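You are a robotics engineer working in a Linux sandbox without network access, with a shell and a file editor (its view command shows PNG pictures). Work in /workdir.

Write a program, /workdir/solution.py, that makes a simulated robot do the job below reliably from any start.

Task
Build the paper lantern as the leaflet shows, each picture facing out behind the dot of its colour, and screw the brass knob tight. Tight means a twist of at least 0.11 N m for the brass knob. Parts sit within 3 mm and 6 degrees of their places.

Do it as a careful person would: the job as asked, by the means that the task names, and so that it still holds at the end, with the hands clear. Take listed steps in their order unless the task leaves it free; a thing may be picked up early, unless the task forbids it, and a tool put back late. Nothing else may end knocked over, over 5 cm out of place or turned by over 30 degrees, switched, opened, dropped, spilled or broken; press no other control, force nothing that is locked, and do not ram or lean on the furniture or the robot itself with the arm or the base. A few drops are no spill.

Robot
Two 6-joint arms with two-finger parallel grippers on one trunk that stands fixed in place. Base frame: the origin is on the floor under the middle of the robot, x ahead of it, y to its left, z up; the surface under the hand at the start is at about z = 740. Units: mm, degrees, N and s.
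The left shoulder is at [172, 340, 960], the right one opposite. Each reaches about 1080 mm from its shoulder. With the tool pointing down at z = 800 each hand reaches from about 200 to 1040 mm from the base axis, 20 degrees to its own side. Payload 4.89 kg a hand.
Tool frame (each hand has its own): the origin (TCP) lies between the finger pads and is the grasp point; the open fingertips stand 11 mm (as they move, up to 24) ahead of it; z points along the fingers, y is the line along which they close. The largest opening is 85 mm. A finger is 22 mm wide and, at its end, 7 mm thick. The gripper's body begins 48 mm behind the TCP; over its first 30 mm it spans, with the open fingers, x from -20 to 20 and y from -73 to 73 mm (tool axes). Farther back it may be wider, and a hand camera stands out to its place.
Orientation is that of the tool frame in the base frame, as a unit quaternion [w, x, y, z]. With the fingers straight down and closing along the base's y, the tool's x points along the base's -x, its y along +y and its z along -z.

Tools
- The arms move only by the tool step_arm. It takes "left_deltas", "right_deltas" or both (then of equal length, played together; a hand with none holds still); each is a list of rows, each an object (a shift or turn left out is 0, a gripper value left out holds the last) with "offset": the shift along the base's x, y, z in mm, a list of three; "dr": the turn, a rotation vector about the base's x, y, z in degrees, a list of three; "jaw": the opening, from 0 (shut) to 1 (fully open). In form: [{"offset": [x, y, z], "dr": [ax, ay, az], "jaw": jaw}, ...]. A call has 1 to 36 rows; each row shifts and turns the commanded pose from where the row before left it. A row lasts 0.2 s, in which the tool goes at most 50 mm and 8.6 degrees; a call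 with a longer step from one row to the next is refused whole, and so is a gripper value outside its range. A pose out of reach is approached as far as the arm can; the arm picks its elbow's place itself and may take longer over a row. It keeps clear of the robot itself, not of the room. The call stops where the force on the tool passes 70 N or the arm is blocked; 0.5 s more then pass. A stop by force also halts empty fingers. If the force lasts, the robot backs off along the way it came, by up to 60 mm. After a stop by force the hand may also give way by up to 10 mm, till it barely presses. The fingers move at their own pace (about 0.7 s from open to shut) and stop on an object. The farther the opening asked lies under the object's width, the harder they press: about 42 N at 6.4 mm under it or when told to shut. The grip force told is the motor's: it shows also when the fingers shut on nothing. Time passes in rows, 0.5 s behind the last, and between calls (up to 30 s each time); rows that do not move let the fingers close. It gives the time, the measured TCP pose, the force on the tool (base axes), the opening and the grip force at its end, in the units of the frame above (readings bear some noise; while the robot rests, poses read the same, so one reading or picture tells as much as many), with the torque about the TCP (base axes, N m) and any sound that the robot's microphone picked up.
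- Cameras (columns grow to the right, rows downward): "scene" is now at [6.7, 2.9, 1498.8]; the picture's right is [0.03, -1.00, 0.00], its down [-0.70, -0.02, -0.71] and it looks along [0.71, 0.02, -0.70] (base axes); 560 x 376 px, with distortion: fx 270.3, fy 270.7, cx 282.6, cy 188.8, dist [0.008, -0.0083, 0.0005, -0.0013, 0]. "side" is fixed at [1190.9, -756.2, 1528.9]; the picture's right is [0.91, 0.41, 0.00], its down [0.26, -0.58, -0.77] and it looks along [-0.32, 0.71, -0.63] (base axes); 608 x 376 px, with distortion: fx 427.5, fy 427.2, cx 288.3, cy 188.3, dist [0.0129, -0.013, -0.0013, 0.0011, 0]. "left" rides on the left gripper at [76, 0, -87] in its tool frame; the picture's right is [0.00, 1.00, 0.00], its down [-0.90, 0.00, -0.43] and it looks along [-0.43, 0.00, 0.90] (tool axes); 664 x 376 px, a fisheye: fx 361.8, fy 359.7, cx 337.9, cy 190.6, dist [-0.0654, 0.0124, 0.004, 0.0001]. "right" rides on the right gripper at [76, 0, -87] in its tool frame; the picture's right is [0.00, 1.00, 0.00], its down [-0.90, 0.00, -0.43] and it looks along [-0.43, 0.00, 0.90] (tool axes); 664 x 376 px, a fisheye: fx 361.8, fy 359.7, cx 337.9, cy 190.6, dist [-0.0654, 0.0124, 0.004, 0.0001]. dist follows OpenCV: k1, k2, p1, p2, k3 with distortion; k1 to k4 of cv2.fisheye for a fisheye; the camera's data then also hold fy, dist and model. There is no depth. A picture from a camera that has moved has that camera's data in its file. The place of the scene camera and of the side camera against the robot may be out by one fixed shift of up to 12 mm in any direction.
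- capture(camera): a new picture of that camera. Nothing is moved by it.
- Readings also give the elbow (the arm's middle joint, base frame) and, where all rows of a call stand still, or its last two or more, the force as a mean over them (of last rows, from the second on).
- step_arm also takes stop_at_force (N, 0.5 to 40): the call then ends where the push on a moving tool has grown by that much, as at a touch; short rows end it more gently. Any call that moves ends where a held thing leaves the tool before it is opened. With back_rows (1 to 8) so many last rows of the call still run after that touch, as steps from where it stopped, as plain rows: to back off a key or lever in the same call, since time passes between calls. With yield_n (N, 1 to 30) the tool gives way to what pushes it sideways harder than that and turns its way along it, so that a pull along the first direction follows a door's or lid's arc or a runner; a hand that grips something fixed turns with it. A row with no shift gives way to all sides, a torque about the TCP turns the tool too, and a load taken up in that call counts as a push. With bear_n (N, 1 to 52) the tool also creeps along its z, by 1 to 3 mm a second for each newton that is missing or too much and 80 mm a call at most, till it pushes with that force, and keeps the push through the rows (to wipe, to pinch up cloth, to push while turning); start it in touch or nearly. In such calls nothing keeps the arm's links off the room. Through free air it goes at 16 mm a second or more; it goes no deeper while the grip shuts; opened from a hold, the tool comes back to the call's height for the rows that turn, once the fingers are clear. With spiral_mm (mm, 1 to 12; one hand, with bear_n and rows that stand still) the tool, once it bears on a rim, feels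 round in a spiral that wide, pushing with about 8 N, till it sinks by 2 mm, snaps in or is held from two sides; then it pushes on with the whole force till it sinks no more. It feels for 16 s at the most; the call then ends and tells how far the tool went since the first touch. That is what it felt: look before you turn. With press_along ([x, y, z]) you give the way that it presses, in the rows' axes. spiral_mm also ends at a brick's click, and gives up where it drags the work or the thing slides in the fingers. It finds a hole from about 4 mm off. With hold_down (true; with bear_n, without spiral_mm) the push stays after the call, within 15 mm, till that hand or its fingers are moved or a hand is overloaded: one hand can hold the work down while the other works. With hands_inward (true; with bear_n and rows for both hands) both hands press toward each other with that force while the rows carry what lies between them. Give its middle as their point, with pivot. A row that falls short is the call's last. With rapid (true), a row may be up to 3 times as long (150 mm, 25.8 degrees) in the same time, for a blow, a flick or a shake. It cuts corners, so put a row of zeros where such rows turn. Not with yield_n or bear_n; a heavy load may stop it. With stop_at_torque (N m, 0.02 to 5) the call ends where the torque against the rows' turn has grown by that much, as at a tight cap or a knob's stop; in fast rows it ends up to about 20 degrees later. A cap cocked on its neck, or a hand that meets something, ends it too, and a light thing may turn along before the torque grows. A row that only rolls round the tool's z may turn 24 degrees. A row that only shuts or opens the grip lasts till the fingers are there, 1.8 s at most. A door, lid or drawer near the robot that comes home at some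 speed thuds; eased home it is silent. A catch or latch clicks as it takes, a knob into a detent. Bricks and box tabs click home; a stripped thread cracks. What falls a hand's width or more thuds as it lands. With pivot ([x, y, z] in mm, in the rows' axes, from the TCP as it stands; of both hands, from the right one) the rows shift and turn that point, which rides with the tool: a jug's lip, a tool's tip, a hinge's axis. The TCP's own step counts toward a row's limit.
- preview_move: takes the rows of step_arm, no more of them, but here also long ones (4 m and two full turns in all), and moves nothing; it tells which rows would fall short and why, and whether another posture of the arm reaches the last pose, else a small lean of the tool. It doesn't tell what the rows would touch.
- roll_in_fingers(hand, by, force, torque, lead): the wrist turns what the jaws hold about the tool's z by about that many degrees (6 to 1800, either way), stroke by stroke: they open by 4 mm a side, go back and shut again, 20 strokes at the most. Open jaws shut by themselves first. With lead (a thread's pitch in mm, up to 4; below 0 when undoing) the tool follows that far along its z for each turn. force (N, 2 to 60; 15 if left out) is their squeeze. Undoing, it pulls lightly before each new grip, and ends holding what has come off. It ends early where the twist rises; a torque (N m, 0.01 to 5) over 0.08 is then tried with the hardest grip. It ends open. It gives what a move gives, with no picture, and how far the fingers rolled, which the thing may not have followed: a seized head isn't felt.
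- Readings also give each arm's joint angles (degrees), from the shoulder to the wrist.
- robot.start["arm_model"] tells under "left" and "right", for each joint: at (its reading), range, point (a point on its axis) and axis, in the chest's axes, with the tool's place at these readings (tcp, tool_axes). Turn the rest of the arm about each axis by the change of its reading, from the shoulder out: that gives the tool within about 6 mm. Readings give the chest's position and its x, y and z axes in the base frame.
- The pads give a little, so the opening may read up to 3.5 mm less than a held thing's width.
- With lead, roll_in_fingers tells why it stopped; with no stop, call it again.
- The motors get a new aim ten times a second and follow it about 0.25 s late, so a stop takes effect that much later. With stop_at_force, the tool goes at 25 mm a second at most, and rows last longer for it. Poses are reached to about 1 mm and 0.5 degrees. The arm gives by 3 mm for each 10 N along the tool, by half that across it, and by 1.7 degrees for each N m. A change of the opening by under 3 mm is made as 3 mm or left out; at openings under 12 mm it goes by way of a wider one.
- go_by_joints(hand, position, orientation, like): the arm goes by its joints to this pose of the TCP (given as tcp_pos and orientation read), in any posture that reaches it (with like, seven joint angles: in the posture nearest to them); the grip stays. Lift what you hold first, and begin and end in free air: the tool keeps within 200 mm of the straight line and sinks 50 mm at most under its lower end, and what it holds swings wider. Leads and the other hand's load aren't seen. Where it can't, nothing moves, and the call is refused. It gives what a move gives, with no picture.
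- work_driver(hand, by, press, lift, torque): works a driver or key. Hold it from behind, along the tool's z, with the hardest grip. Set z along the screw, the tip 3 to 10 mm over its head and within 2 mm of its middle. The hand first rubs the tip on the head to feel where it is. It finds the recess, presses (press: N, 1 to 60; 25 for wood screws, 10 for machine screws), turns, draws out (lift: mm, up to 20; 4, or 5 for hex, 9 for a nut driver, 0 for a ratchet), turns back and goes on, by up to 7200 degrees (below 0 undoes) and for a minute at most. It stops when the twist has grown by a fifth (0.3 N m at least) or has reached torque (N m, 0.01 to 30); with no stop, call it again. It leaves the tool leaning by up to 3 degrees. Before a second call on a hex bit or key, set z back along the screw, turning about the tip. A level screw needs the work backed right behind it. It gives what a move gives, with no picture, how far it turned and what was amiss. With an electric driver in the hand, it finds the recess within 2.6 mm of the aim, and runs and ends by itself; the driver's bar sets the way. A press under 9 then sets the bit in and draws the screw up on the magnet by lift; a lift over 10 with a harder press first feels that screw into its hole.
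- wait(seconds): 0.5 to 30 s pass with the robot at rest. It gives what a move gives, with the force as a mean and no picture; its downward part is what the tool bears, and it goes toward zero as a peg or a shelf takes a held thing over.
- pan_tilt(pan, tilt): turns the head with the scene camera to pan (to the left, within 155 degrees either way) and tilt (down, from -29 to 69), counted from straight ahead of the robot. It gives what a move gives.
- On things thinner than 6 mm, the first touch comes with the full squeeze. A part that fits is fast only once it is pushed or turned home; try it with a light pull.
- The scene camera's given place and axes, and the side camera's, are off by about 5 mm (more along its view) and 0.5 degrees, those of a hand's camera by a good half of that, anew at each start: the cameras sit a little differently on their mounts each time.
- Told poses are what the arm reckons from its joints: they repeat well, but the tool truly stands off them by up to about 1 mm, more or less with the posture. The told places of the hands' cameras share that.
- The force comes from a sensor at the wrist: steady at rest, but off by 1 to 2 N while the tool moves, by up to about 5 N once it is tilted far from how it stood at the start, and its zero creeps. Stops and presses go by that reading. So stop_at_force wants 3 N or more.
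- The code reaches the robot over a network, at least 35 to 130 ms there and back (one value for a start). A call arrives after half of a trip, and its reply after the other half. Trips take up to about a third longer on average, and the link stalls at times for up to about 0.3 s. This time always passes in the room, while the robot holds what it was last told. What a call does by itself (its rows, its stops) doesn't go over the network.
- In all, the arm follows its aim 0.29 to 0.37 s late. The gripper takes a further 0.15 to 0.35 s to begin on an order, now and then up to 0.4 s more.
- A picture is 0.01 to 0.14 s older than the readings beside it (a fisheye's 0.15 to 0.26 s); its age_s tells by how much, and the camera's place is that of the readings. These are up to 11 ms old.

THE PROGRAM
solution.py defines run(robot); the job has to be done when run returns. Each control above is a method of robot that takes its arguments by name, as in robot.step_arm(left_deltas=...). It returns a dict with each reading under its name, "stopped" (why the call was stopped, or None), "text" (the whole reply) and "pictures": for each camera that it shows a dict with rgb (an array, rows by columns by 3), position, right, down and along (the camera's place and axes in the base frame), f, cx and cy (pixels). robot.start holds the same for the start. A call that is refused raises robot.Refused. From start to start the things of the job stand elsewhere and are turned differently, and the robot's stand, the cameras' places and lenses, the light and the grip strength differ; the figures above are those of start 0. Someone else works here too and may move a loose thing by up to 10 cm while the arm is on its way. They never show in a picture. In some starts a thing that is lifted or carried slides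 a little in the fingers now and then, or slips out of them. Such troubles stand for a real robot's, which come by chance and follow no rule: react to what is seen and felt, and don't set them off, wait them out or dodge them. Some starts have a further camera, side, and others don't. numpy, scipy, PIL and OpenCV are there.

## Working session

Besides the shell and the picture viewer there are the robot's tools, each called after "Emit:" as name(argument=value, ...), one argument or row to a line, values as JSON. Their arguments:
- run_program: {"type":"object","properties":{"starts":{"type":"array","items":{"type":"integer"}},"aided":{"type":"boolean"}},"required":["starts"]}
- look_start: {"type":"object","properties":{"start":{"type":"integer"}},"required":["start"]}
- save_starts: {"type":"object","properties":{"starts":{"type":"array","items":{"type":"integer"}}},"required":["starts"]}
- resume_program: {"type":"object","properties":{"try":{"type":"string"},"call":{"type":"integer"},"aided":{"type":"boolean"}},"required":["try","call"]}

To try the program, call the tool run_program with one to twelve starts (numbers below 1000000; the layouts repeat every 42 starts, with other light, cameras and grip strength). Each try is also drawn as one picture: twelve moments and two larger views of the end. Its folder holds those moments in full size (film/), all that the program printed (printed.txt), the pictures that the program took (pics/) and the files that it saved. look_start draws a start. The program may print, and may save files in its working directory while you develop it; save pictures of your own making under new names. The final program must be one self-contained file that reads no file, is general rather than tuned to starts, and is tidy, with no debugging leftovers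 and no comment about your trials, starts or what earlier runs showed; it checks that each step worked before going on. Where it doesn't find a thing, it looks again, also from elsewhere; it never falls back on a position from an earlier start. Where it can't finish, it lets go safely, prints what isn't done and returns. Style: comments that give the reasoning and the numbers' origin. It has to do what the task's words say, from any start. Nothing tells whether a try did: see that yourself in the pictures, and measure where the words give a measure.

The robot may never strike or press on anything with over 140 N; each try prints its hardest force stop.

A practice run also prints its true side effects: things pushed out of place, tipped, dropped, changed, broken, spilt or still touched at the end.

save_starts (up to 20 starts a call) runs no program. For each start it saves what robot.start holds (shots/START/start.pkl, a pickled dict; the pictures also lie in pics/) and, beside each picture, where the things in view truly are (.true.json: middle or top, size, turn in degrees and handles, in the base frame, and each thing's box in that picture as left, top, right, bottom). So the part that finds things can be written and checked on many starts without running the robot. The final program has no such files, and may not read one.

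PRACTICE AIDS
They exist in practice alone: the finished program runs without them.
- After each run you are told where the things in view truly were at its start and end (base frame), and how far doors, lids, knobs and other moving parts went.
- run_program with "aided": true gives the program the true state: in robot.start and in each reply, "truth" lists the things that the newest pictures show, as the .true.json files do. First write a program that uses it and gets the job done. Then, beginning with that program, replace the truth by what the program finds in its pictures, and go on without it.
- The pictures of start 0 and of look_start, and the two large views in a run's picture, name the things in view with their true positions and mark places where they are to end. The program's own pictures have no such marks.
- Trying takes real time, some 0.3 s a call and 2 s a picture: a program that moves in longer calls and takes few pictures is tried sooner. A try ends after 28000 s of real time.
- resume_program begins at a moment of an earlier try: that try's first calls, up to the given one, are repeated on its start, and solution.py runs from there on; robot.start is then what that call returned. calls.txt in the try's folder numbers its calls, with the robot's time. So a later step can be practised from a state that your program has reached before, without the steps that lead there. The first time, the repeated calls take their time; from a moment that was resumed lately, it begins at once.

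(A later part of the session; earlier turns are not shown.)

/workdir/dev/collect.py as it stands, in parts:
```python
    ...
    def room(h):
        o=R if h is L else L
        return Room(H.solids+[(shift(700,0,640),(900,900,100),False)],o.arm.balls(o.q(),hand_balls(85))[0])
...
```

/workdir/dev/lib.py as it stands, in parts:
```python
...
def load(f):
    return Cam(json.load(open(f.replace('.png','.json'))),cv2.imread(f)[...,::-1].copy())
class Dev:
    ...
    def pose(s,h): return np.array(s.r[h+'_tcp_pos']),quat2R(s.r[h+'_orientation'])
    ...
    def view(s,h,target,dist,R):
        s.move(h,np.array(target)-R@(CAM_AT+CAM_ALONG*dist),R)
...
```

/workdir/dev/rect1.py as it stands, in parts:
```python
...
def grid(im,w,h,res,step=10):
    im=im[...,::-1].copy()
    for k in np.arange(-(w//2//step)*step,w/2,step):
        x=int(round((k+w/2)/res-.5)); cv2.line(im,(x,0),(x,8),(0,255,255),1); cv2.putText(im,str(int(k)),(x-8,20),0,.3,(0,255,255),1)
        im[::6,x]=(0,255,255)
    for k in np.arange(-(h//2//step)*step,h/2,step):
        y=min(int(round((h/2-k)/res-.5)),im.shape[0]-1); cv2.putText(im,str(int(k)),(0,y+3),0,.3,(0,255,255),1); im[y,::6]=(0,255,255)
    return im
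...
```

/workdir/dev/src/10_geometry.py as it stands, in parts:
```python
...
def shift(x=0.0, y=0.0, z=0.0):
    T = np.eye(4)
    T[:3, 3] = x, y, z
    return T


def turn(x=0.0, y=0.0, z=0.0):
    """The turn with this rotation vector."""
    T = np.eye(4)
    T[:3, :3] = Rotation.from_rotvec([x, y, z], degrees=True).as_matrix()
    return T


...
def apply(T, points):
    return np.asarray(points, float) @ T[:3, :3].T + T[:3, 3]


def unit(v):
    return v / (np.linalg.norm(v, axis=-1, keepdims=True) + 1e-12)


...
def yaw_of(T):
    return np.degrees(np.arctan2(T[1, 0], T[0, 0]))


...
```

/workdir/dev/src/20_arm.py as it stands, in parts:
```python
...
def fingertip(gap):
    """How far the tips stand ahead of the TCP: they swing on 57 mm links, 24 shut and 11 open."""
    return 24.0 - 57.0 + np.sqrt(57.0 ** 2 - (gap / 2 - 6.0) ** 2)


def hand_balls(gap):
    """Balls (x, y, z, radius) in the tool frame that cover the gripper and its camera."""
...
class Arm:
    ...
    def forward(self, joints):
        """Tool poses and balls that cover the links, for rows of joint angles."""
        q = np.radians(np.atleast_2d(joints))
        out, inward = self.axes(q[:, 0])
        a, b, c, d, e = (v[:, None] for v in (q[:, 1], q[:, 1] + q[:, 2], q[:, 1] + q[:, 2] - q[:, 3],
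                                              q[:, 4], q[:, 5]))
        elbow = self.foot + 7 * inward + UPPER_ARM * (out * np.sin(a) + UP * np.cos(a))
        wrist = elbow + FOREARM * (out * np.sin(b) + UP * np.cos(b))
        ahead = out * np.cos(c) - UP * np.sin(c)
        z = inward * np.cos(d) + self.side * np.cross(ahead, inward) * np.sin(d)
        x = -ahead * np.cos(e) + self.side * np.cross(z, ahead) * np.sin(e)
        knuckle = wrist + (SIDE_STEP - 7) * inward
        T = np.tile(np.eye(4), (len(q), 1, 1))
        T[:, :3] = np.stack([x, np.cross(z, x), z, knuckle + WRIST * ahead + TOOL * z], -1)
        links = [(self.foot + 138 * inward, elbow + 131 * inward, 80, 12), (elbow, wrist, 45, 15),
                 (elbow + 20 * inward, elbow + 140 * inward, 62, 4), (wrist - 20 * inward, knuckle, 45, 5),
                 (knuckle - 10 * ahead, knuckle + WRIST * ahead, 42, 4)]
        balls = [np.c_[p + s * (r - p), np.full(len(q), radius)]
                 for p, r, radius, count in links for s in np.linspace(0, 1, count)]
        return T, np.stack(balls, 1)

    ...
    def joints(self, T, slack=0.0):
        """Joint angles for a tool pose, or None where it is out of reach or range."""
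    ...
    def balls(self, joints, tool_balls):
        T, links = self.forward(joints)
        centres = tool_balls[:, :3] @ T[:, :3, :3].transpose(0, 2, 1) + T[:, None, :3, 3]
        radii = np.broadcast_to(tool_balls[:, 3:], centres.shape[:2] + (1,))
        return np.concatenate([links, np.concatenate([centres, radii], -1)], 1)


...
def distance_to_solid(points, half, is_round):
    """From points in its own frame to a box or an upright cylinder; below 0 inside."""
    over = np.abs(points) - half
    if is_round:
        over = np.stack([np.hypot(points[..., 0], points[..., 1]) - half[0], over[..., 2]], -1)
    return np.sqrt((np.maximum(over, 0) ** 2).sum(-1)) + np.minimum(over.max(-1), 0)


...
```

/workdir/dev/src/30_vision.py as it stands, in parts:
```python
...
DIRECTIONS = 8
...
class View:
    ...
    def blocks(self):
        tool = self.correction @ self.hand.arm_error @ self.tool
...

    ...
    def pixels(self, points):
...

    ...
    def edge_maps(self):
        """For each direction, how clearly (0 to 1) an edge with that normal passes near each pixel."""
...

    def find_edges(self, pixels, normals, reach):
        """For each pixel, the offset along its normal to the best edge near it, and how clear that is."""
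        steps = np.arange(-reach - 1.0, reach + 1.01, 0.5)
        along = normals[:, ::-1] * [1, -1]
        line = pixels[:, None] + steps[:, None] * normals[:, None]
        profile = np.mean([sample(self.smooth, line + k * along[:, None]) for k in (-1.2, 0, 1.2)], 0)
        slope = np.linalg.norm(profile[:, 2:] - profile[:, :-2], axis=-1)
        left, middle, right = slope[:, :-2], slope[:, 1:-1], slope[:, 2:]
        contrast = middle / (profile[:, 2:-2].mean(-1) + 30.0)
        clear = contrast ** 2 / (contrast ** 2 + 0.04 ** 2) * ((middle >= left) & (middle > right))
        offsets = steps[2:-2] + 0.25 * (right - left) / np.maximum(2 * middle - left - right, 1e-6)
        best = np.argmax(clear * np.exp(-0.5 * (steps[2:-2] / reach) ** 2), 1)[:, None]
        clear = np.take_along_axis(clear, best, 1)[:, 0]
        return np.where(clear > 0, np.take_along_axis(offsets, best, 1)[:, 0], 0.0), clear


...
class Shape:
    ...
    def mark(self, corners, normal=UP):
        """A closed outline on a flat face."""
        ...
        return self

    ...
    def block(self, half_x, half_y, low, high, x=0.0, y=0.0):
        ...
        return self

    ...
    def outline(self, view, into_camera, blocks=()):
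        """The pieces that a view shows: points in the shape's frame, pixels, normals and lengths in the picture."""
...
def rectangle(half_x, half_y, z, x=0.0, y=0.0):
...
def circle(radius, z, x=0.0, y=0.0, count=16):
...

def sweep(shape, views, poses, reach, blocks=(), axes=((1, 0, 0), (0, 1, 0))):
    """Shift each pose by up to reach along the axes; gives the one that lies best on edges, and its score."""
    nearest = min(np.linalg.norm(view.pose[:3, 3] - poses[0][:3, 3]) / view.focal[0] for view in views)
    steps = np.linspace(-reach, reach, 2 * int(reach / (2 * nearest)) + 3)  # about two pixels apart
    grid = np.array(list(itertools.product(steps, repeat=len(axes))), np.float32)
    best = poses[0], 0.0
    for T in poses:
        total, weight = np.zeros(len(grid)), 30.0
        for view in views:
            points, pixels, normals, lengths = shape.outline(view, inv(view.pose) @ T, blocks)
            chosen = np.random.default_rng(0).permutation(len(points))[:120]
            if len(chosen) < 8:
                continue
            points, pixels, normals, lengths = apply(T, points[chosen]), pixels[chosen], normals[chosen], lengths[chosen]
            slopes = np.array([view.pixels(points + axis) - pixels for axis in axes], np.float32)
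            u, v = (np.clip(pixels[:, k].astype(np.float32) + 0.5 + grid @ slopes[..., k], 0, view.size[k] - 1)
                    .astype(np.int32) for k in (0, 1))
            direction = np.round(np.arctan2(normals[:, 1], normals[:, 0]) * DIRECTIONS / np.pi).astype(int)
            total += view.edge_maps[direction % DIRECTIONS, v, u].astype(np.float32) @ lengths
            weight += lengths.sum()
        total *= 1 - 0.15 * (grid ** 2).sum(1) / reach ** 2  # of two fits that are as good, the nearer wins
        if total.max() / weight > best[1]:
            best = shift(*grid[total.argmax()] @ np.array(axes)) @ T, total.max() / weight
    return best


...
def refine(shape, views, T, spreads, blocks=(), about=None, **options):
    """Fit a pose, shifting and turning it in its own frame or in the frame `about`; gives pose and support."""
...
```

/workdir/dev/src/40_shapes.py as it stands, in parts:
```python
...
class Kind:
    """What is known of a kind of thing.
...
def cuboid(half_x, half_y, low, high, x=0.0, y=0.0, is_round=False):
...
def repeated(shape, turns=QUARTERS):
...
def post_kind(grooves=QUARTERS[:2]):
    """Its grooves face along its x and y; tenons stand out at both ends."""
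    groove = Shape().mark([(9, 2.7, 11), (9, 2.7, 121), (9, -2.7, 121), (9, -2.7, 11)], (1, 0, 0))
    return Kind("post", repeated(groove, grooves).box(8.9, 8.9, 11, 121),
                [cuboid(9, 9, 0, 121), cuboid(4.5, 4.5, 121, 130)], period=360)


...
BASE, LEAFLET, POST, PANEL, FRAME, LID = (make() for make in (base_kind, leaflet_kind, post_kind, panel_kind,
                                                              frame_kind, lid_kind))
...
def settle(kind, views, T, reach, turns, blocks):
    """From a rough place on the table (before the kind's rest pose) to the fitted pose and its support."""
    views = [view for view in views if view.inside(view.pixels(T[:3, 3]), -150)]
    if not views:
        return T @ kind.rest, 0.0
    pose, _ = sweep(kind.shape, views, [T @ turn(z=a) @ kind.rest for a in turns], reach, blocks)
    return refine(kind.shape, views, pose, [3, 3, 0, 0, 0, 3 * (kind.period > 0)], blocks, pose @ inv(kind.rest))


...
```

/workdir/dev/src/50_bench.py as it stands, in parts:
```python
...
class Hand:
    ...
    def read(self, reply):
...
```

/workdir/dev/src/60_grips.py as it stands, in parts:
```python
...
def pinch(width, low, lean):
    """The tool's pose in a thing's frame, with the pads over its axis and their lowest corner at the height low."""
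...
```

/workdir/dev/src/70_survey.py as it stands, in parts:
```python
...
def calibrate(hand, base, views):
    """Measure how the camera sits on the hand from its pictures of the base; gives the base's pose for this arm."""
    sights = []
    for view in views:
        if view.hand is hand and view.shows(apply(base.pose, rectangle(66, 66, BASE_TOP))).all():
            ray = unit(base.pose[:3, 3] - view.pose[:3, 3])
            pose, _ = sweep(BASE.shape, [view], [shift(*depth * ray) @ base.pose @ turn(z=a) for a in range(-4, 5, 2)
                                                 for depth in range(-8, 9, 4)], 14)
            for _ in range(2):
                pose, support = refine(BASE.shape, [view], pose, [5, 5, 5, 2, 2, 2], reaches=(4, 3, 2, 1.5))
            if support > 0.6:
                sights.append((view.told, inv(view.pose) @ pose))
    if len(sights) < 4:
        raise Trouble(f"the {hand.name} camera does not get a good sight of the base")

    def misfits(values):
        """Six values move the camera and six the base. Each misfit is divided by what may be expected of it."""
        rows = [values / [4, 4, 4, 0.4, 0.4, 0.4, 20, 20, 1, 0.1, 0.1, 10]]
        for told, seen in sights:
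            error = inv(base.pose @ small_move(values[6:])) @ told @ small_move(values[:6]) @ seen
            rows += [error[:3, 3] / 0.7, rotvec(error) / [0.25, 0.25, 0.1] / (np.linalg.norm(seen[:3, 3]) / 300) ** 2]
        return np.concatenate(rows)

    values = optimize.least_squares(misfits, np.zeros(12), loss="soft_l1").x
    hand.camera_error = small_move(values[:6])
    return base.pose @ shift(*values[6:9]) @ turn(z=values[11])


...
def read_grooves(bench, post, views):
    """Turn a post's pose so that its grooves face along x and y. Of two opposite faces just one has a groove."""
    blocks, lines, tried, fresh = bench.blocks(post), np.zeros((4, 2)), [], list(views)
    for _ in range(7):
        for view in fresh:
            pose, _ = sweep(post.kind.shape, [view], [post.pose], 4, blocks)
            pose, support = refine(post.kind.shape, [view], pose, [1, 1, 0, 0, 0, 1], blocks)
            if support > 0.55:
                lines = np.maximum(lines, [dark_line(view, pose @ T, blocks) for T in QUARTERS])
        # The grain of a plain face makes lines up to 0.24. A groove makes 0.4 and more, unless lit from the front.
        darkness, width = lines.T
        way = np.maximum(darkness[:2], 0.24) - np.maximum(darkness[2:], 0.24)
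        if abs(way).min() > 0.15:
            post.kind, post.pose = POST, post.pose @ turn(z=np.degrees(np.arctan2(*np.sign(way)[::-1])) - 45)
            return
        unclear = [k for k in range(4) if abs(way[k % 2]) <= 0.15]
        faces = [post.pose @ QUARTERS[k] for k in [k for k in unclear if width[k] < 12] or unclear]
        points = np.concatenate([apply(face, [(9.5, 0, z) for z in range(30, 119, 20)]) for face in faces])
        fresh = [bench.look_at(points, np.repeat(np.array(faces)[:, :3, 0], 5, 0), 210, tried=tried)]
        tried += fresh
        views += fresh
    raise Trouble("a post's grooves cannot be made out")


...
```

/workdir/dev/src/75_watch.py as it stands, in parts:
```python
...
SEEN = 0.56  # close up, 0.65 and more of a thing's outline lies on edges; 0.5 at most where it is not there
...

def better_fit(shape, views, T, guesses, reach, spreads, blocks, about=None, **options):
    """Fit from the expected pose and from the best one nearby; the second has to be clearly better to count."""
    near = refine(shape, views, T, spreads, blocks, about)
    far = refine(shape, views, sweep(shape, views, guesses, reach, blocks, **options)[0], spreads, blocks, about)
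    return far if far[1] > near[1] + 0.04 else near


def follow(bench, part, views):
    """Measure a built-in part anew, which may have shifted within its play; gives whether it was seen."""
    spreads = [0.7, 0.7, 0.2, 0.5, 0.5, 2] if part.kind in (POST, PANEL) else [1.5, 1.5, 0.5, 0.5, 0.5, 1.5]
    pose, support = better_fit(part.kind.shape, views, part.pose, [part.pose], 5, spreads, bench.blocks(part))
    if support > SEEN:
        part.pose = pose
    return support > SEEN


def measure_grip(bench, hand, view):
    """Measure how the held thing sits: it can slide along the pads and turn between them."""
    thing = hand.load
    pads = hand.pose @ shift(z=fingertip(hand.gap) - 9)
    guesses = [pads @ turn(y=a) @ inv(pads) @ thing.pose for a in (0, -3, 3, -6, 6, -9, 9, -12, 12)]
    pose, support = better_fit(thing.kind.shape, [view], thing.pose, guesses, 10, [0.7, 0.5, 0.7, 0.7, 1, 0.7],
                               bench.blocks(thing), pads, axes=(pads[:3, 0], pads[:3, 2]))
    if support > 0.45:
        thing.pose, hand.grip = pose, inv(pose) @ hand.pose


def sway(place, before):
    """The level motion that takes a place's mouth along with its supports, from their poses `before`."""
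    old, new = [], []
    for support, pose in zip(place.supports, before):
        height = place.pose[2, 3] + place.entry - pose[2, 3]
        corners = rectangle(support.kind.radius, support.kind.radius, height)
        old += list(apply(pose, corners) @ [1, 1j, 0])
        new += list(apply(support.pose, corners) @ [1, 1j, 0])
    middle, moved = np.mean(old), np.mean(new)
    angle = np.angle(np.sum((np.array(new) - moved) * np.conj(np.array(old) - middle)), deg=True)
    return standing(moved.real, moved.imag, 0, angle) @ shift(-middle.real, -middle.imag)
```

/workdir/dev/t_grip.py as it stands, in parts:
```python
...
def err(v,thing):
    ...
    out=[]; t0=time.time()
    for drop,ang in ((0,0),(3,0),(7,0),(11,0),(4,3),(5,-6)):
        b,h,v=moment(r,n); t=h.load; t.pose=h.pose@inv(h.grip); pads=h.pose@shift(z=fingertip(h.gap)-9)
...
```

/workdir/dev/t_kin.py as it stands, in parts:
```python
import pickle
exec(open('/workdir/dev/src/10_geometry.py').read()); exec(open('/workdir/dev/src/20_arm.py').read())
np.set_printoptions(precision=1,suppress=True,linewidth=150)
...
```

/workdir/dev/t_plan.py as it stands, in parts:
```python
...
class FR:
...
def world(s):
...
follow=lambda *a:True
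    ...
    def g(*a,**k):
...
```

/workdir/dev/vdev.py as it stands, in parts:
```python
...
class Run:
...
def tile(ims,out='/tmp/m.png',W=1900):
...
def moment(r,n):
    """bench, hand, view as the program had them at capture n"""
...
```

View /tmp/m.png

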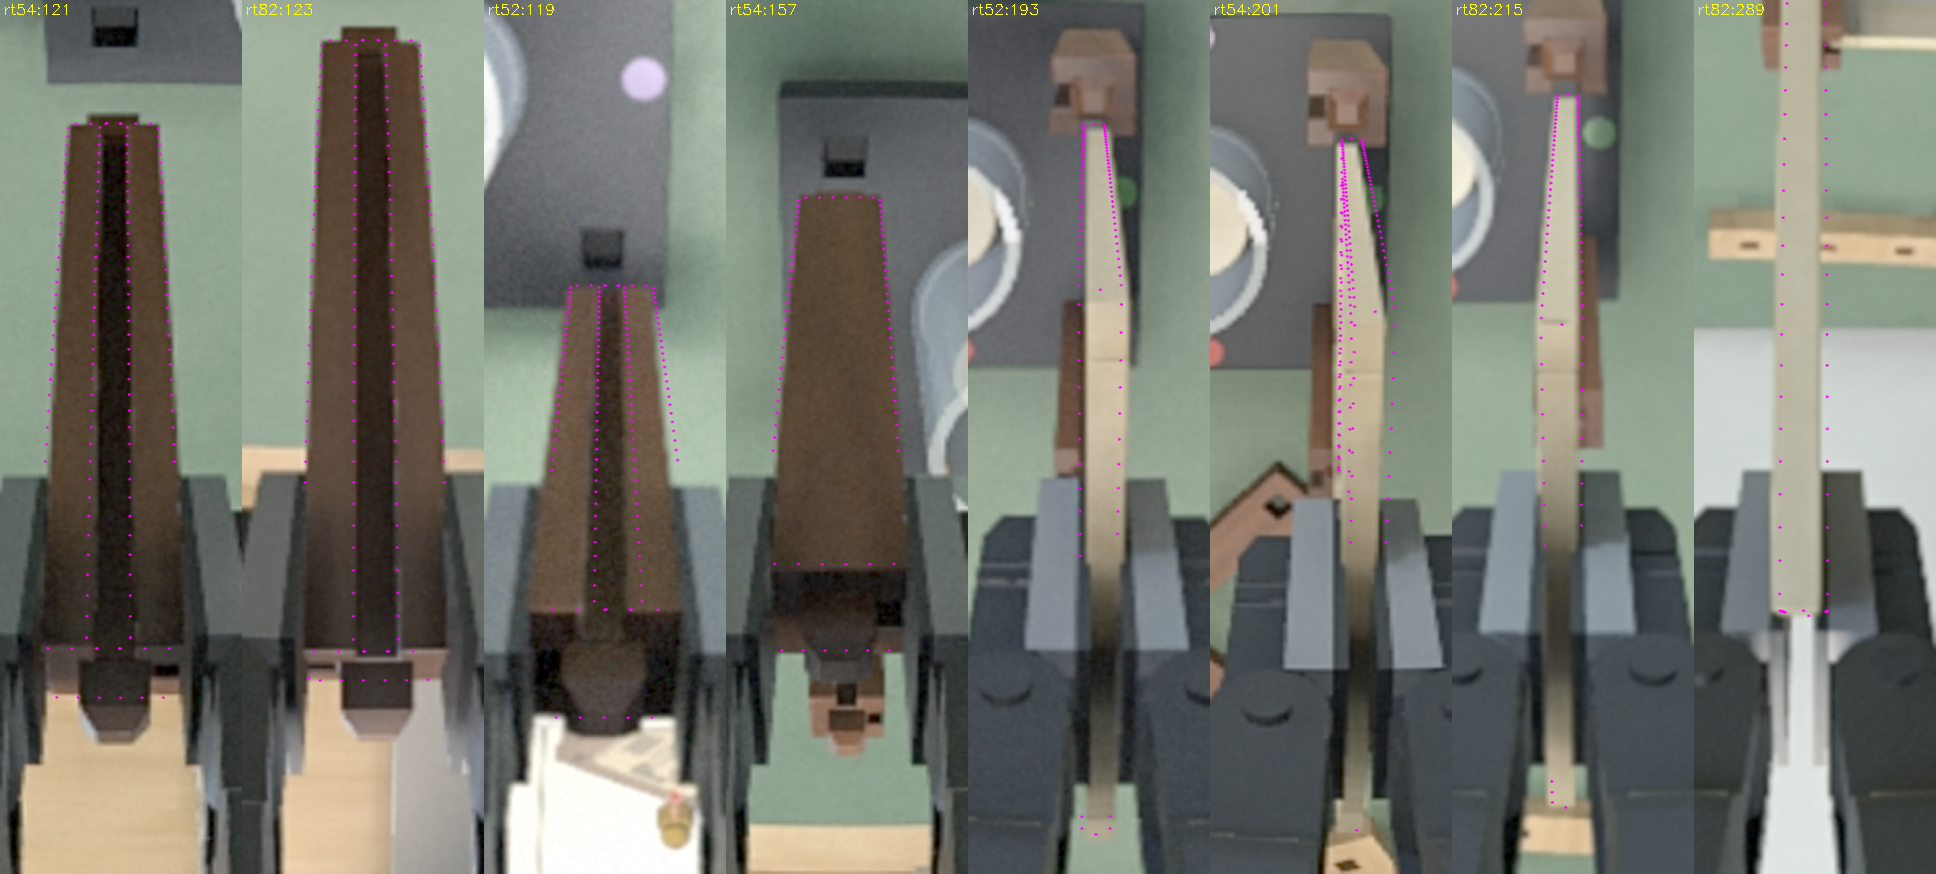

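```bash
cd /workdir/dev; python - <<'EOF'
import re
p='/workdir/dev/src/40_shapes.py'; s=open(p).read()
s=s.replace('''    return Kind("post", repeated(groove, grooves).box(8.9, 8.9, 11, 121),
                [cuboid(9, 9, 0, 121), cuboid(4.5, 4.5, 121, 130)], period=360)''','''    shape = repeated(groove, grooves).box(8.9, 8.9, 11, 121).box(5, 5, 0, 11).box(4.5, 4.5, 121, 126)
    return Kind("post", shape.mark(rectangle(2.4, 2.4, 130)).block(3, 3, 126, 130),
                [cuboid(9, 9, 0, 121), cuboid(4.5, 4.5, 121, 130)], period=360)''')
open(p,'w').write(s)
EOF
cat > /tmp/z2.py <<'EOF'
import sys; A=sys.argv[1:]; sys.argv=sys.argv[:1]; __name__='x'
exec(open('/workdir/dev/t_grip.py').read())
ims=[]
for a in A:
    name,n=a.split(':'); r=Run(name); b,h,v=moment(r,int(n)); t=h.load; t.pose=h.pose@inv(h.grip)
    T=shift(*-err(v,t))@t.pose; T,s=refine(t.kind.shape,[v],T,[.7,.7,.7,.5,.5,.5]); print(s)
    col=[]
    for zz in (5,124):
        c=v.pixels(apply(T,(0,0,zz))).astype(int); z=5.5; x0,x1,y0,y1=c[0]-35,c[0]+35,max(c[1]-35,0),max(c[1]-35,0)+70
        im=np.clip(255*(v.rgb[y0:y1,x0:x1,::-1]/255)**0.5,0,255).astype(np.uint8); im=cv2.resize(im,None,fx=z,fy=z,interpolation=cv2.INTER_CUBIC)
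        for p in t.kind.shape.outline(v,inv(v.pose)@T,b.blocks(t))[1]:
            q=(p-[x0,y0]+0.5)*z-0.5; cv2.circle(im,(int(q[0]*16),int(q[1]*16)),24,(255,0,255),-1,cv2.LINE_AA,4)
        col.append(im)
    ims.append(np.vstack(col))
tile(ims,W=2000)
EOF
python /tmp/z2.py 023_start54:121 023_start82:123 022_start52:119 023_start82:195 023_start37:139
```

```text
0.8744094913866094
0.9322940358398788
0.7409066694732347
0.8836178562155748
0.8285027355846237
```

View /tmp/m.png

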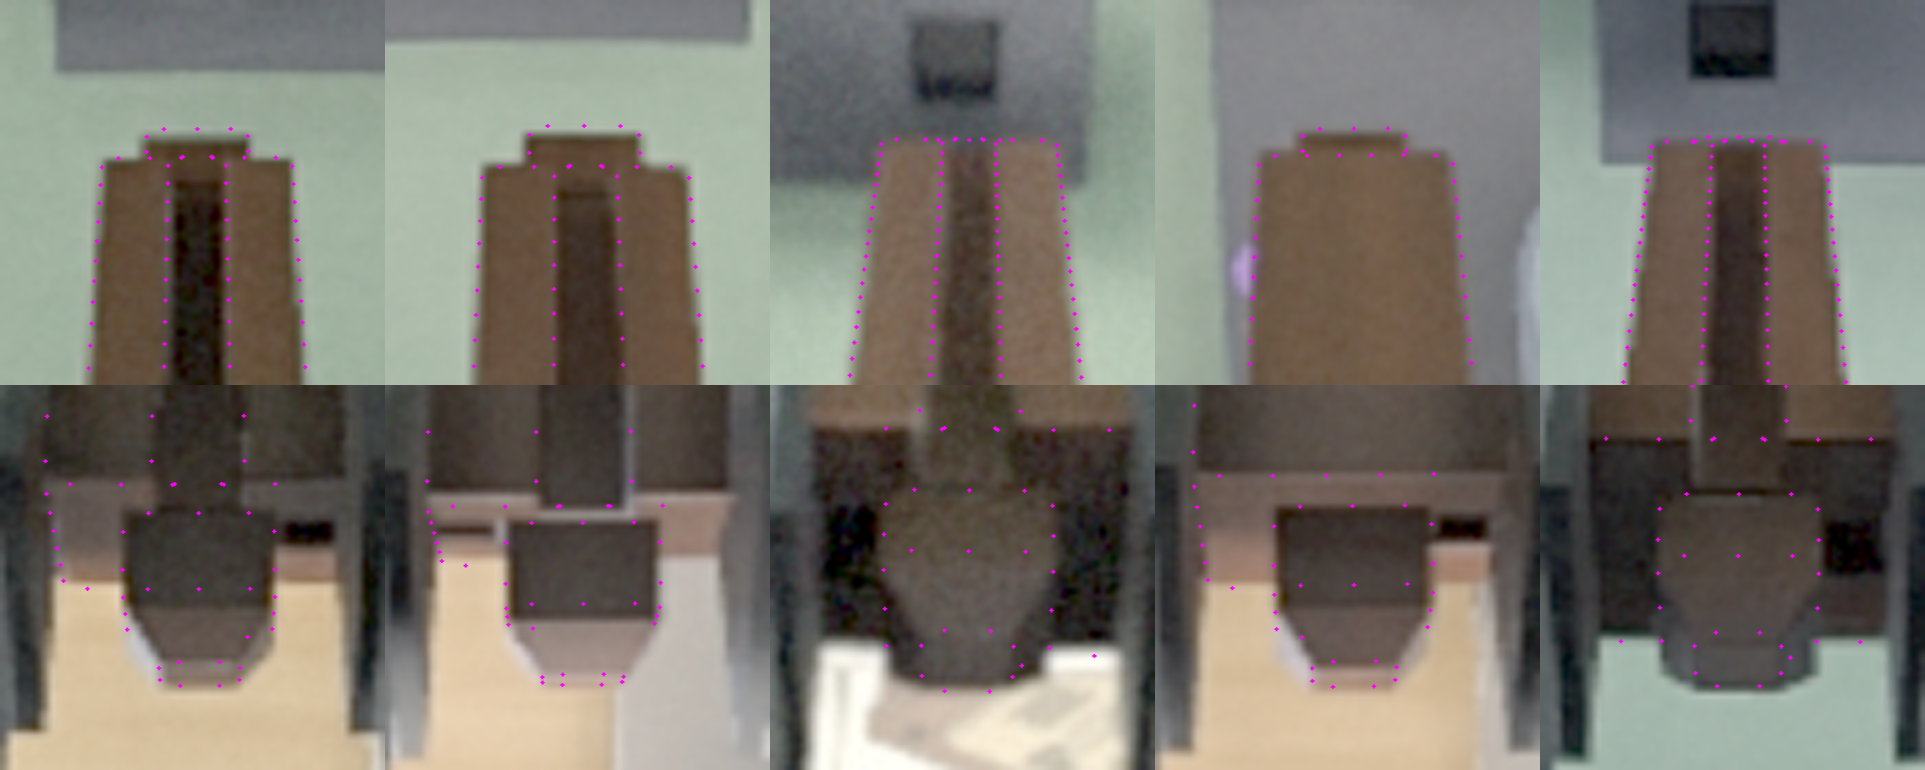

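```bash
cd /workdir/dev; python - <<'EOF'
p='/workdir/dev/src/40_shapes.py'; s=open(p).read()
s=s.replace("box(5, 5, 0, 11).box(4.5, 4.5, 121, 126)","box(5, 5, 2, 11).box(4.5, 4.5, 121, 127)").replace("block(3, 3, 126, 130)","block(3, 3, 127, 130)")
s=s.replace("[(9, 2.7, 11), (9, 2.7, 121), (9, -2.7, 121), (9, -2.7, 11)]","[(9, 2.7, 16), (9, 2.7, 121), (9, -2.7, 121), (9, -2.7, 16)]")
open(p,'w').write(s)
p='/workdir/dev/t_grip.py'; s=open(p).read()
s=s.replace("((0,0),(3,0),(7,0),(11,0),(4,3),(5,-6))","((0,0),(3,0),(6,0),(10,0),(4,1),(4,-1)) if moment(r,n)[1].load.kind in (POST,PANEL) else ((0,0),(3,0),(7,0),(4,3),(3,-6),(2,12))")
open(p,'w').write(s)
EOF
cat > /tmp/patch.py <<'EOF'
def measure_grip(bench, hand, view):
    thing, blocks = hand.load, bench.blocks(hand.load)
    shape, pads = thing.kind.shape, hand.pose @ shift(z=fingertip(hand.gap) - 9)
    spreads=[1, 0.5, 1, 0.7, 1.5, 0.7]
    pose, _ = refine(shape, [view], thing.pose, [0,0.5,0,0.7,0,0.7], blocks, pads)
    points, pixels, normals, lengths = shape.outline(view, inv(view.pose) @ pose, blocks)
    points=apply(pose,points); weights=lengths*normals[:,1]**2
    direction = np.round(np.arctan2(normals[:, 1], normals[:, 0]) * DIRECTIONS / np.pi).astype(int)%DIRECTIONS
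    best=(-9,)
    level=unit(np.cross(pads[:3,1],UP))
    moves=np.array(list(itertools.product(np.arange(-2,15.1,0.4),np.arange(-1.5,1.6,0.5))))
    offs=-moves[:,:1]*UP+moves[:,1:]*level
    lever=np.linalg.norm((pose[:3,3]-pads[:3,3])@pads[:3,::2])
    for a in np.arange(-16,16.1,0.4):
        T=pads@turn(y=a)@inv(pads)
        px=view.pixels(apply(T,points)+offs[:,None])
        u,v=np.clip(px+0.5,0,view.size-1).astype(int).transpose(2,0,1)
        score=view.edge_maps[direction,v,u].astype(float)@weights/weights.sum()
        score*=1-0.008*abs(moves[:,0])-0.06*abs(moves[:,1])-(0.004+lever*0.0009)*abs(a)
        k=score.argmax()
        if score[k]>best[0]: best=score[k],shift(*offs[k])@T@pose
    pose=best[1]
    pose, support = refine(shape, [view], pose, spreads, blocks, pads)
    if support > 0.45:
        thing.pose, hand.grip = pose, inv(pose) @ hand.pose
EOF
OMP_NUM_THREADS=1 python t_grip.py 023_start54 023_start37 > /tmp/a.txt 2>&1 & OMP_NUM_THREADS=1 python t_grip.py 023_start82 022_start52 > /tmp/b.txt 2>&1; wait; cat /tmp/a.txt /tmp/b.txt | grep -E 'post|panel|\*'
```

```text
start54 85 candle    7 z -0.6 xy 1.3|  0.0 -0.0 0.1|  0.0 -0.0 0.1|* 0.2 -0.2 2.1|* 0.2  0.9 4.3|* 0.8 -0.5 7.2 0.2
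start54 104 chimney  36 z  0.0 xy 1.0|  0.0 -0.0 0.0|  0.1 -0.0 0.0|  0.1  0.1 0.0|  0.1 -0.0 0.0|* 9.8  3.1 12.1 0.3
start54 121 post     24 z -0.2 xy 0.4|  0.1  0.2 0.2|  0.0 -0.0 0.0|  0.0 -0.0 0.0|  0.0  0.0 0.0|  0.2  0.6 0.5 0.5
start54 139 post     14 z  0.4 xy 1.3|  0.3  0.5 0.2|  0.0 -0.0 0.0|  0.0  0.0 0.0|* 2.9 -0.1 1.3|  0.1  0.3 0.1 0.4
start54 157 post     11 z -0.1 xy 0.3|  0.1  0.4 0.2|  0.1  0.3 0.1|* 1.8  3.8 1.0|  0.0  0.0 0.0|  0.0 -0.0 0.0 0.3
start54 162 post     10 z  2.0 xy 1.0|  0.0  0.1 0.0|  0.0  0.0 0.0|  0.0  0.0 0.0|  0.1 -0.3 0.1|  0.0 -0.0 0.0 0.3
start54 181 post      0 z -1.0 xy 0.4|  0.2  0.5 0.4|  0.2  0.7 0.2|  0.2  0.7 0.2|* 3.7  0.1 1.7|  0.2  0.4 0.4 0.3
start54 201 panel     1 z  0.8 xy 1.7|* 1.8  8.2 1.8|* 2.2 10.8 1.5|* 2.2 10.7 1.5|* 1.8  8.4 1.8|* 2.0  8.8 1.8 0.4
start54 209 panel     1 z -0.5 xy 1.9|* 1.6  7.7 1.9|* 2.2 11.5 1.4|* 2.1 11.9 1.2|* 1.9  9.4 1.6|* 1.8  9.0 1.7 0.4
start37 64 lid      25 z  0.0 xy 0.2|  0.1 -0.1 0.2|  0.1 -0.1 0.2|  0.4 -0.1 0.6|* 1.4  0.5 2.5|  0.6 -0.0 0.8 0.7
start37 81 candle    7 z -0.7 xy 1.7|  0.0 -0.1 0.2|  0.1 -0.2 0.2|* 0.2 -0.5 2.8|* 0.2  0.3 2.2|* 0.8 -0.7 7.6 0.2
start37 116 post      0 z -0.6 xy 0.7|  0.0 -0.1 0.0|  0.0  0.0 0.0|  0.0 -0.2 0.1|  0.0 -0.2 0.1|  0.0  0.0 0.0 0.3
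start37 139 post      4 z  0.0 xy 0.1|  0.0 -0.1 0.0|  0.0 -0.0 0.0|  0.0 -0.0 0.0|  0.0 -0.2 0.1|  0.1 -0.2 0.1 0.4
start37 157 post      0 z -1.0 xy 0.8|  0.0 -0.1 0.0|  0.0  0.0 0.0|  0.0  0.0 0.0|  0.1 -0.2 0.1|  0.1  0.3 0.1 0.3
start37 175 post      0 z -0.5 xy 0.6|  0.2  0.7 0.2|  0.0 -0.0 0.0|  0.0 -0.0 0.0|  0.1  0.2 0.0|  0.0 -0.0 0.0 0.3
start37 194 panel     4 z -0.4 xy 0.4|  0.0 -0.1 0.0|* 1.9  8.4 1.6|* 2.5 10.6 1.3|  0.0  0.0 0.0|  0.1 -0.2 0.0 0.3
start37 213 panel     0 z -0.6 xy 0.5|  0.1  0.1 0.0|  0.2  0.2 0.1|  0.2  0.2 0.1|  0.4  0.2 0.1|  0.1 -0.0 0.1 0.3
start37 233 panel     0 z -0.1 xy 0.8|  0.1 -0.1 0.0|  0.1  0.2 0.0|  0.1  0.2 0.0|  0.1  0.0 0.0|  0.1 -0.0 0.0 0.3
start37 252 panel    19 z -0.4 xy 1.1|  0.2  0.2 0.0|  0.1  0.0 0.0|  0.2 -0.0 0.0|  0.3  0.3 0.0|  0.2  0.3 0.0 0.3
start37 291 lid       6 z  0.2 xy 0.2|  0.1  0.0 0.1|  0.0  0.0 0.1|  0.2  0.2 0.2|* 1.5  1.2 5.3|* 2.8 -0.5 6.7 0.7
start82 68 knob    -79 z  0.8 xy 1.4|  0.2 -0.0 0.3|  0.3  0.1 0.8|  0.3  0.1 0.1|  0.1 -0.2 0.6|* 0.2  0.3 1.6 0.2
start82 85 candle   16 z  0.6 xy 1.4|  0.1 -0.0 0.3|  0.1 -0.1 0.3|* 0.3  0.0 1.9|* 0.2  0.3 1.9|* 3.2  1.7 10.8 0.1
start82 123 post     35 z  0.4 xy 0.2|  0.0  0.0 0.0|  0.0 -0.0 0.0|  0.0 -0.0 0.0|  0.0 -0.0 0.1|  0.0 -0.0 0.0 0.4
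start82 141 post     14 z -0.5 xy 0.1|  0.1 -0.1 0.0|  0.0 -0.0 0.0|  0.0 -0.0 0.0|  0.0  0.0 0.0|  0.1 -0.0 0.0 0.4
start82 158 post      9 z -0.9 xy 0.6|  0.1 -0.1 0.0|  0.0  0.0 0.0|  0.0  0.0 0.0|  0.0  0.0 0.0|  0.3  1.1 0.5 0.4
start82 177 post     10 z -0.5 xy 0.4|  0.0  0.1 0.1|  0.1  0.1 0.1|  0.2  0.5 0.2|  0.1  0.1 0.0|  0.2  0.5 0.2 0.3
start82 195 post     25 z -0.1 xy 0.8|  0.1 -0.2 0.2|  0.1 -0.0 0.1|  0.1 -0.0 0.1|  0.1 -0.3 0.3|  0.1 -0.2 0.2 0.3
start82 215 panel     4 z -0.2 xy 0.6|  0.1  0.1 0.0|  0.1  0.0 0.0|  0.1 -0.0 0.0|  0.3 -0.3 0.1|* 0.1  2.3 0.5 0.3
start82 234 panel     4 z -0.2 xy 0.9|  0.1  0.1 0.0|  0.0  0.0 0.0|  0.0  0.0 0.0|  0.2 -0.2 0.0|  0.1  0.2 0.0 0.3
start82 253 panel    15 z  0.2 xy 1.0|  0.1  0.1 0.0|  0.0 -0.0 0.0|  0.0 -0.0 0.0|  0.1  0.0 0.0|  0.1  0.1 0.0 0.3
start82 272 panel     5 z  0.1 xy 0.8|  0.2 -0.2 0.0|  0.1  0.2 0.0|  0.1  0.2 0.0|  0.2 -0.2 0.0|  0.1 -0.1 0.0 0.3
start82 289 panel    49 z  0.1 xy 1.6|  0.2  0.1 0.1|  0.4  0.2 0.3|* 1.3  0.2 0.3|* 2.0 -0.8 1.2|* 1.4  0.6 0.8 0.4
start82 326 lid      10 z  0.1 xy 0.4|  0.1  0.0 0.0|  0.0  0.1 0.1|  0.1  0.1 0.2|  0.2 -0.2 0.2|* 2.6 -0.4 5.7 0.7
start52 82 candle   10 z -0.1 xy 1.1|  0.0  0.0 0.0|  0.0  0.0 0.1|* 0.3 -0.1 2.0|  0.2 -0.0 1.0|* 1.7  0.1 9.8 0.2
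start52 119 post      0 z  0.5 xy 1.1|  0.0 -0.1 0.0|  0.0  0.0 0.0|  0.0 -0.0 0.0|  0.0 -0.2 0.1|  0.3  0.1 0.2 0.4
start52 137 post      0 z -0.2 xy 0.4|  0.0  0.1 0.0|  0.0 -0.0 0.0|  0.0 -0.0 0.0|  0.1 -0.0 0.0|  0.0 -0.0 0.0 0.4
start52 155 post      0 z  1.0 xy 0.9|  0.0  0.1 0.0|  0.0  0.0 0.0|  0.1  0.2 0.1|  0.0 -0.0 0.0|  0.0 -0.0 0.0 0.2
start52 173 post      5 z -0.4 xy 1.7|  0.1 -0.4 0.2|  0.0 -0.0 0.0|  0.1 -0.3 0.1|  0.1 -0.3 0.1|  0.1  0.3 0.1 0.3
start52 193 panel     0 z -0.1 xy 1.4|  0.2  0.2 0.1|  0.4  1.0 0.1|  0.1  0.2 0.0|* 3.4 -2.5 2.0|  0.2  0.0 0.1 0.3
start52 212 panel     0 z -0.5 xy 1.4|  0.0  0.1 0.0|  0.1  0.4 0.0|  0.2  0.4 0.0|* 1.1 -4.5 1.3|* 0.6  3.6 0.3 0.3
start52 231 panel     0 z  0.8 xy 0.2|  0.0 -0.1 0.0|  0.3 -1.3 0.1|  0.3 -1.6 0.2|* 3.1  1.2 1.2|  0.3  0.4 0.0 0.3
start52 250 panel     0 z -0.4 xy 1.1|  0.1  0.3 0.1|  0.1  0.0 0.1|  0.2 -0.6 0.0|* 2.5  1.3 1.0|  0.1  0.2 0.1 0.3
start52 287 lid       6 z -0.2 xy 1.4|  0.0  0.0 0.1|  0.0 -0.0 0.0|  0.2  0.2 0.3|  0.3 -0.3 0.5|* 2.7 -0.5 6.5 0.7
```

```bash
cd /workdir/dev; python - <<'EOF'
def sub(f,a,b):
    p='/workdir/dev/src/'+f; s=open(p).read(); assert s.count(a)==1,(f,a,s.count(a)); open(p,'w').write(s.replace(a,b))
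sub('20_arm.py',"elbow + 131 * inward, 80, 12)","elbow + 131 * inward, 77, 12)")
sub('30_vision.py','''    def find_edges(self''','''    def edginess(self, pixels, normals):
        """How clearly an edge with its normal passes through each pixel; the pixels may come in many sets."""
        u, v = (np.clip(pixels[..., k] + 0.5, 0, self.size[k] - 1).astype(np.int32) for k in (0, 1))
        direction = np.round(np.arctan2(normals[:, 1], normals[:, 0]) * DIRECTIONS / np.pi).astype(int)
        return self.edge_maps[direction % DIRECTIONS, v, u].astype(np.float32)

    def find_edges(self''')
sub('30_vision.py','''            u, v = (np.clip(pixels[:, k].astype(np.float32) + 0.5 + grid @ slopes[..., k], 0, view.size[k] - 1)
                    .astype(np.int32) for k in (0, 1))
            direction = np.round(np.arctan2(normals[:, 1], normals[:, 0]) * DIRECTIONS / np.pi).astype(int)
            total += view.edge_maps[direction % DIRECTIONS, v, u].astype(np.float32) @ lengths
''','''            total += view.edginess(pixels.astype(np.float32) + np.tensordot(grid, slopes, 1), normals) @ lengths
''')
sub('30_vision.py','''def sweep(shape, views, poses, reach, blocks=(), axes=((1, 0, 0), (0, 1, 0))):
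    """Shift each pose by up to reach along the axes; gives the one that lies best on edges, and its score."""''','''def sweep(shape, views, poses, reach, blocks=()):
    """Shift each pose by up to reach along x and y; gives the one that lies best on edges."""''')
sub('30_vision.py',"itertools.product(steps, repeat=len(axes))","itertools.product(steps, steps)")
sub('30_vision.py',"for axis in axes], np.float32)","for axis in np.eye(2, 3)], np.float32)")
sub('30_vision.py',"shift(*grid[total.argmax()] @ np.array(axes)) @ T, total.max() / weight\n    return best\n","shift(*grid[total.argmax()]) @ T, total.max() / weight\n    return best[0]\n")
sub('40_shapes.py',"pose, _ = sweep(","pose = sweep(")
sub('70_survey.py','''            pose, _ = sweep(BASE.shape, [view], [shift(*depth * ray) @ base.pose @ turn(z=a) for a in range(-4, 5, 2)
                                                 for depth in range(-8, 9, 4)], 14)''','''            pose = sweep(BASE.shape, [view], [shift(*depth * ray) @ base.pose @ turn(z=a) for a in range(-4, 5, 2)
                                              for depth in range(-8, 9, 4)], 14)''')
sub('70_survey.py',"pose, _ = sweep(post","pose = sweep(post")
p='/workdir/dev/src/75_watch.py'; s=open(p).read()
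a=s.index('def better_fit'); b=s.index('def sway')
s=s[:a]+'''def follow(bench, part, views):
    """Measure a built-in part anew, which may have shifted within its play; gives whether it was seen."""
    spreads = [0.7, 0.7, 0.2, 0.5, 0.5, 2] if part.kind in (POST, PANEL) else [1.5, 1.5, 0.5, 0.5, 0.5, 1.5]
    shape, blocks = part.kind.shape, bench.blocks(part)
    near, far = (refine(shape, views, T, spreads, blocks) for T in (part.pose, sweep(shape, views, [part.pose], 5, blocks)))
    pose, support = far if far[1] > near[1] + 0.04 else near
    if support > SEEN:
        part.pose = pose
    return support > SEEN


def measure_grip(bench, hand, view):
    """Measure how the held thing sits: it can slide down along the pads and swing between them."""
    thing, blocks = hand.load, bench.blocks(hand.load)
    shape, pads = thing.kind.shape, hand.pose @ shift(z=fingertip(hand.gap) - 9)
    pose, _ = refine(shape, [view], thing.pose, [0, 0.5, 0, 0.7, 0, 0.7], blocks, pads)
    # The camera looks along the pads, so only the edges that run across the picture tell of a slide.
    points, _, normals, lengths = shape.outline(view, inv(view.pose) @ pose, blocks)
    weights = lengths * normals[:, 1] ** 2
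    drops, drifts = np.array(list(itertools.product(np.arange(-2, 15, 0.4), np.arange(-1.5, 1.6, 0.5)))).T
    slides = np.outer(drifts, unit(np.cross(pads[:3, 1], UP))) - np.outer(drops, UP)
    hang = np.linalg.norm((pose - pads)[:3, 3] @ pads[:3, ::2])
    options = []
    for angle in np.arange(-16, 16.1, 0.4):
        swung = pads @ turn(y=angle) @ inv(pads) @ pose
        scores = view.edginess(view.pixels(apply(swung, points) + slides[:, None]), normals) @ weights
        # Its weight pulls the thing down, and keeps what hangs far below the pads from swinging.
        scores *= 1 - 0.008 * abs(drops) - 0.06 * abs(drifts) - (0.004 + 0.0009 * hang) * abs(angle)
        options.append((scores.max(), shift(*slides[scores.argmax()]) @ swung))
    pose, support = refine(shape, [view], max(options, key=lambda option: option[0])[1], [1, 0.5, 1, 0.7, 1.5, 0.7],
                           blocks, pads)
    if support > 0.45:
        thing.pose, hand.grip = pose, inv(pose) @ hand.pose


'''+s[b:]
open(p,'w').write(s)
EOF
rm /tmp/patch.py; grep -n "sweep(" src/*.py | cut -c1-150; (OMP_NUM_THREADS=1 python t_plan.py 12 40 & OMP_NUM_THREADS=1 python t_plan.py 35; wait); python t_grip.py 023_start54 | head -6
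```

```text
src/30_vision.py:247:def sweep(shape, views, poses, reach, blocks=()):
src/40_shapes.py:171:    pose = sweep(kind.shape, views, [T @ turn(z=a) @ kind.rest for a in turns], reach, blocks)
src/70_survey.py:68:            pose = sweep(BASE.shape, [view], [shift(*depth * ray) @ base.pose @ turn(z=a) for a in range(-4, 5, 2)
src/70_survey.py:153:            pose = sweep(post.kind.shape, [view], [post.pose], 4, blocks)
src/75_watch.py:78:    near, far = (refine(shape, views, T, spreads, blocks) for T in (part.pose, sweep(shape, views, [part.pose], 5, blocks)))
12 850,-50 !!no hand can bring the frame to its place gap 99 rows 0 6s
35 900,-50 !!no hand can bring the candle to its place gap 99 rows 0 7s
40 900,-100 kn:l-77* ca:r5 ch:r15 po:l15 po:r15 po:l35 po:l10 po:l25 gr:r5 pu:r5 re:r15 ye:r0* ye:r50 fr:r40 li:r5 kn:l-68 screw:r10/120 gap 23 rows 4269 35s
start54 67 frame    35 z  0.0 xy 0.5|  0.1  0.0 0.0|  0.2  0.0 0.1|  0.1  0.0 0.0|  0.1 -0.0 0.0|  0.1  0.0 0.0 0.7
start54 85 candle    7 z -0.6 xy 1.3|  0.0 -0.0 0.1|  0.0 -0.0 0.1|* 0.2 -0.2 2.1|* 0.2  0.9 4.3|* 0.8 -0.5 7.2 0.2
start54 104 chimney  36 z  0.0 xy 1.0|  0.0 -0.0 0.0|  0.1 -0.0 0.0|  0.1  0.1 0.0|  0.1 -0.0 0.0|* 9.8  3.1 12.1 0.3
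start54 121 post     24 z -0.2 xy 0.4|  0.1  0.2 0.2|  0.0 -0.0 0.0|  0.0 -0.0 0.0|  0.0  0.0 0.0|  0.2  0.6 0.5 0.5
start54 139 post     14 z  0.4 xy 1.3|  0.3  0.5 0.2|  0.0 -0.0 0.0|  0.0  0.0 0.0|* 2.9 -0.1 1.3|  0.1  0.3 0.1 0.4
start54 157 post     11 z -0.1 xy 0.3|  0.1  0.4 0.2|  0.1  0.3 0.1|* 1.8  3.8 1.0|  0.0  0.0 0.0|  0.0 -0.0 0.0 0.3
```

```bash
cd /workdir/dev; cat > /tmp/far.py <<'EOF'
__name__='x'; exec(open('/workdir/dev/t_plan.py').read())
def overlap(kind,G,H):
    z=np.arange(0,H,0.5); P=apply(inv(G),np.c_[0*z,0*z,z]); tip=fingertip(kind.width)
    return 0.5*np.sum((abs(P[:,0])<11)&(P[:,2]<tip)&(P[:,2]>tip-37))
def gaps(b,t,h,tool,op):
    q=h.arm.joints(tool)
    if q is None: return None
    B=h.arm.balls([q],hand_balls(op)); G=b.room(h,t).gaps(B)[0]; big=B[0,:,3]>40
    return G[big].min(),G[~big].min()
b,_=world(35); t=b.all(CANDLE)[0]; print(t.pose[:3,3],b.all(LEAFLET)[0].pose[:3,3],yaw_of(b.all(LEAFLET)[0].pose),b.things[0].pose[:3,3]); h=b.hands[1]; R=[]
for hd,lean,off,low in itertools.product(range(0,80,10),range(20,66,5),(0,-3,-6,-9),(8,11,14,17,20)):
    G=turn(z=hd)@shift(off)@pinch(38,low,lean); g=gaps(b,t,h,shift(*t.pose[:3,3])@G,62)
    if g and g[1]>1: R.append((g[0],overlap(CANDLE,G,31.5),hd,lean,off,low))
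R=np.array(R)
for m in (4,7,10,13,16): print(m,R[R[:,1]>=m][R[R[:,1]>=m][:,0].argmax()])
for s in (12,40):
    b,_=world(s); t=b.all(FRAME)[0]; print(t.pose[:3,3],yaw_of(t.pose),b.things[0].pose[:3,3]); R=[]
    for Q,hd,lean,off,low,sk in itertools.product(range(4),(0,180),range(20,66,5),(0,-22,22,-26,26),(1.5,3.5),(0,-8,8,-15,15,-22,22)):
        G=QUARTERS[Q]@shift(0,49)@turn(z=hd)@shift(off)@turn(z=sk)@pinch(22,low,lean); g=gaps(b,t,h,t.pose@G,42)
        if g and g[1]>1:
            B=hand_balls(42); c=apply(t.pose@G,B[:,:3]); own=min((distance_to_solid(apply(inv(T),c),hf,r)-B[:,3]).min() for T,hf,r in t.solids)
            R.append((g[0],own,Q,hd,lean,off,low,sk))
    R=np.array(R)
    for m in (0,8,15,22):
        r=R[(abs(R[:,7])==m)&(R[:,1]>0.5)]; print(m,r[r[:,0].argmax()] if len(r) else None)
EOF
python /tmp/far.py
```

```text
[1044.  -96.  740.] [ 559. -102.  740.] 92.99999999999999 [900. -50. 740.]
4 [-2.22  4.   30.   45.   -9.   17.  ]
7 [-3.97  7.   30.   45.   -9.   14.  ]
10 [-5.7 10.  30.  45.  -9.  11. ]
13 [-9.02 13.   30.   45.   -6.   11.  ]
16 [-10.69  16.    30.    45.    -6.     8.  ]
[1052. -129.  740.] 165.0 [850. -50. 740.]
0 [ -4.58   2.59   0.   180.    40.   -26.     3.5    0.  ]
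8 [  4.75   1.6    0.   180.    40.   -26.     3.5    8.  ]
15 [  6.72   1.83   0.   180.    40.   -22.     3.5   15.  ]
22 [  6.62   0.67   0.   180.    45.   -22.     3.5   22.  ]
[1065. -238.  740.] 4.0 [ 900. -100.  740.]
0 [ 10.91   2.98   2.   180.    35.   -26.     3.5    0.  ]
8 [ 11.83   0.96   2.   180.    35.   -26.     3.5    8.  ]
15 [  6.05   2.13   2.   180.    35.   -22.     3.5   15.  ]
22 [  0.28   6.35   0.     0.    40.   -26.     3.5   22.  ]
```

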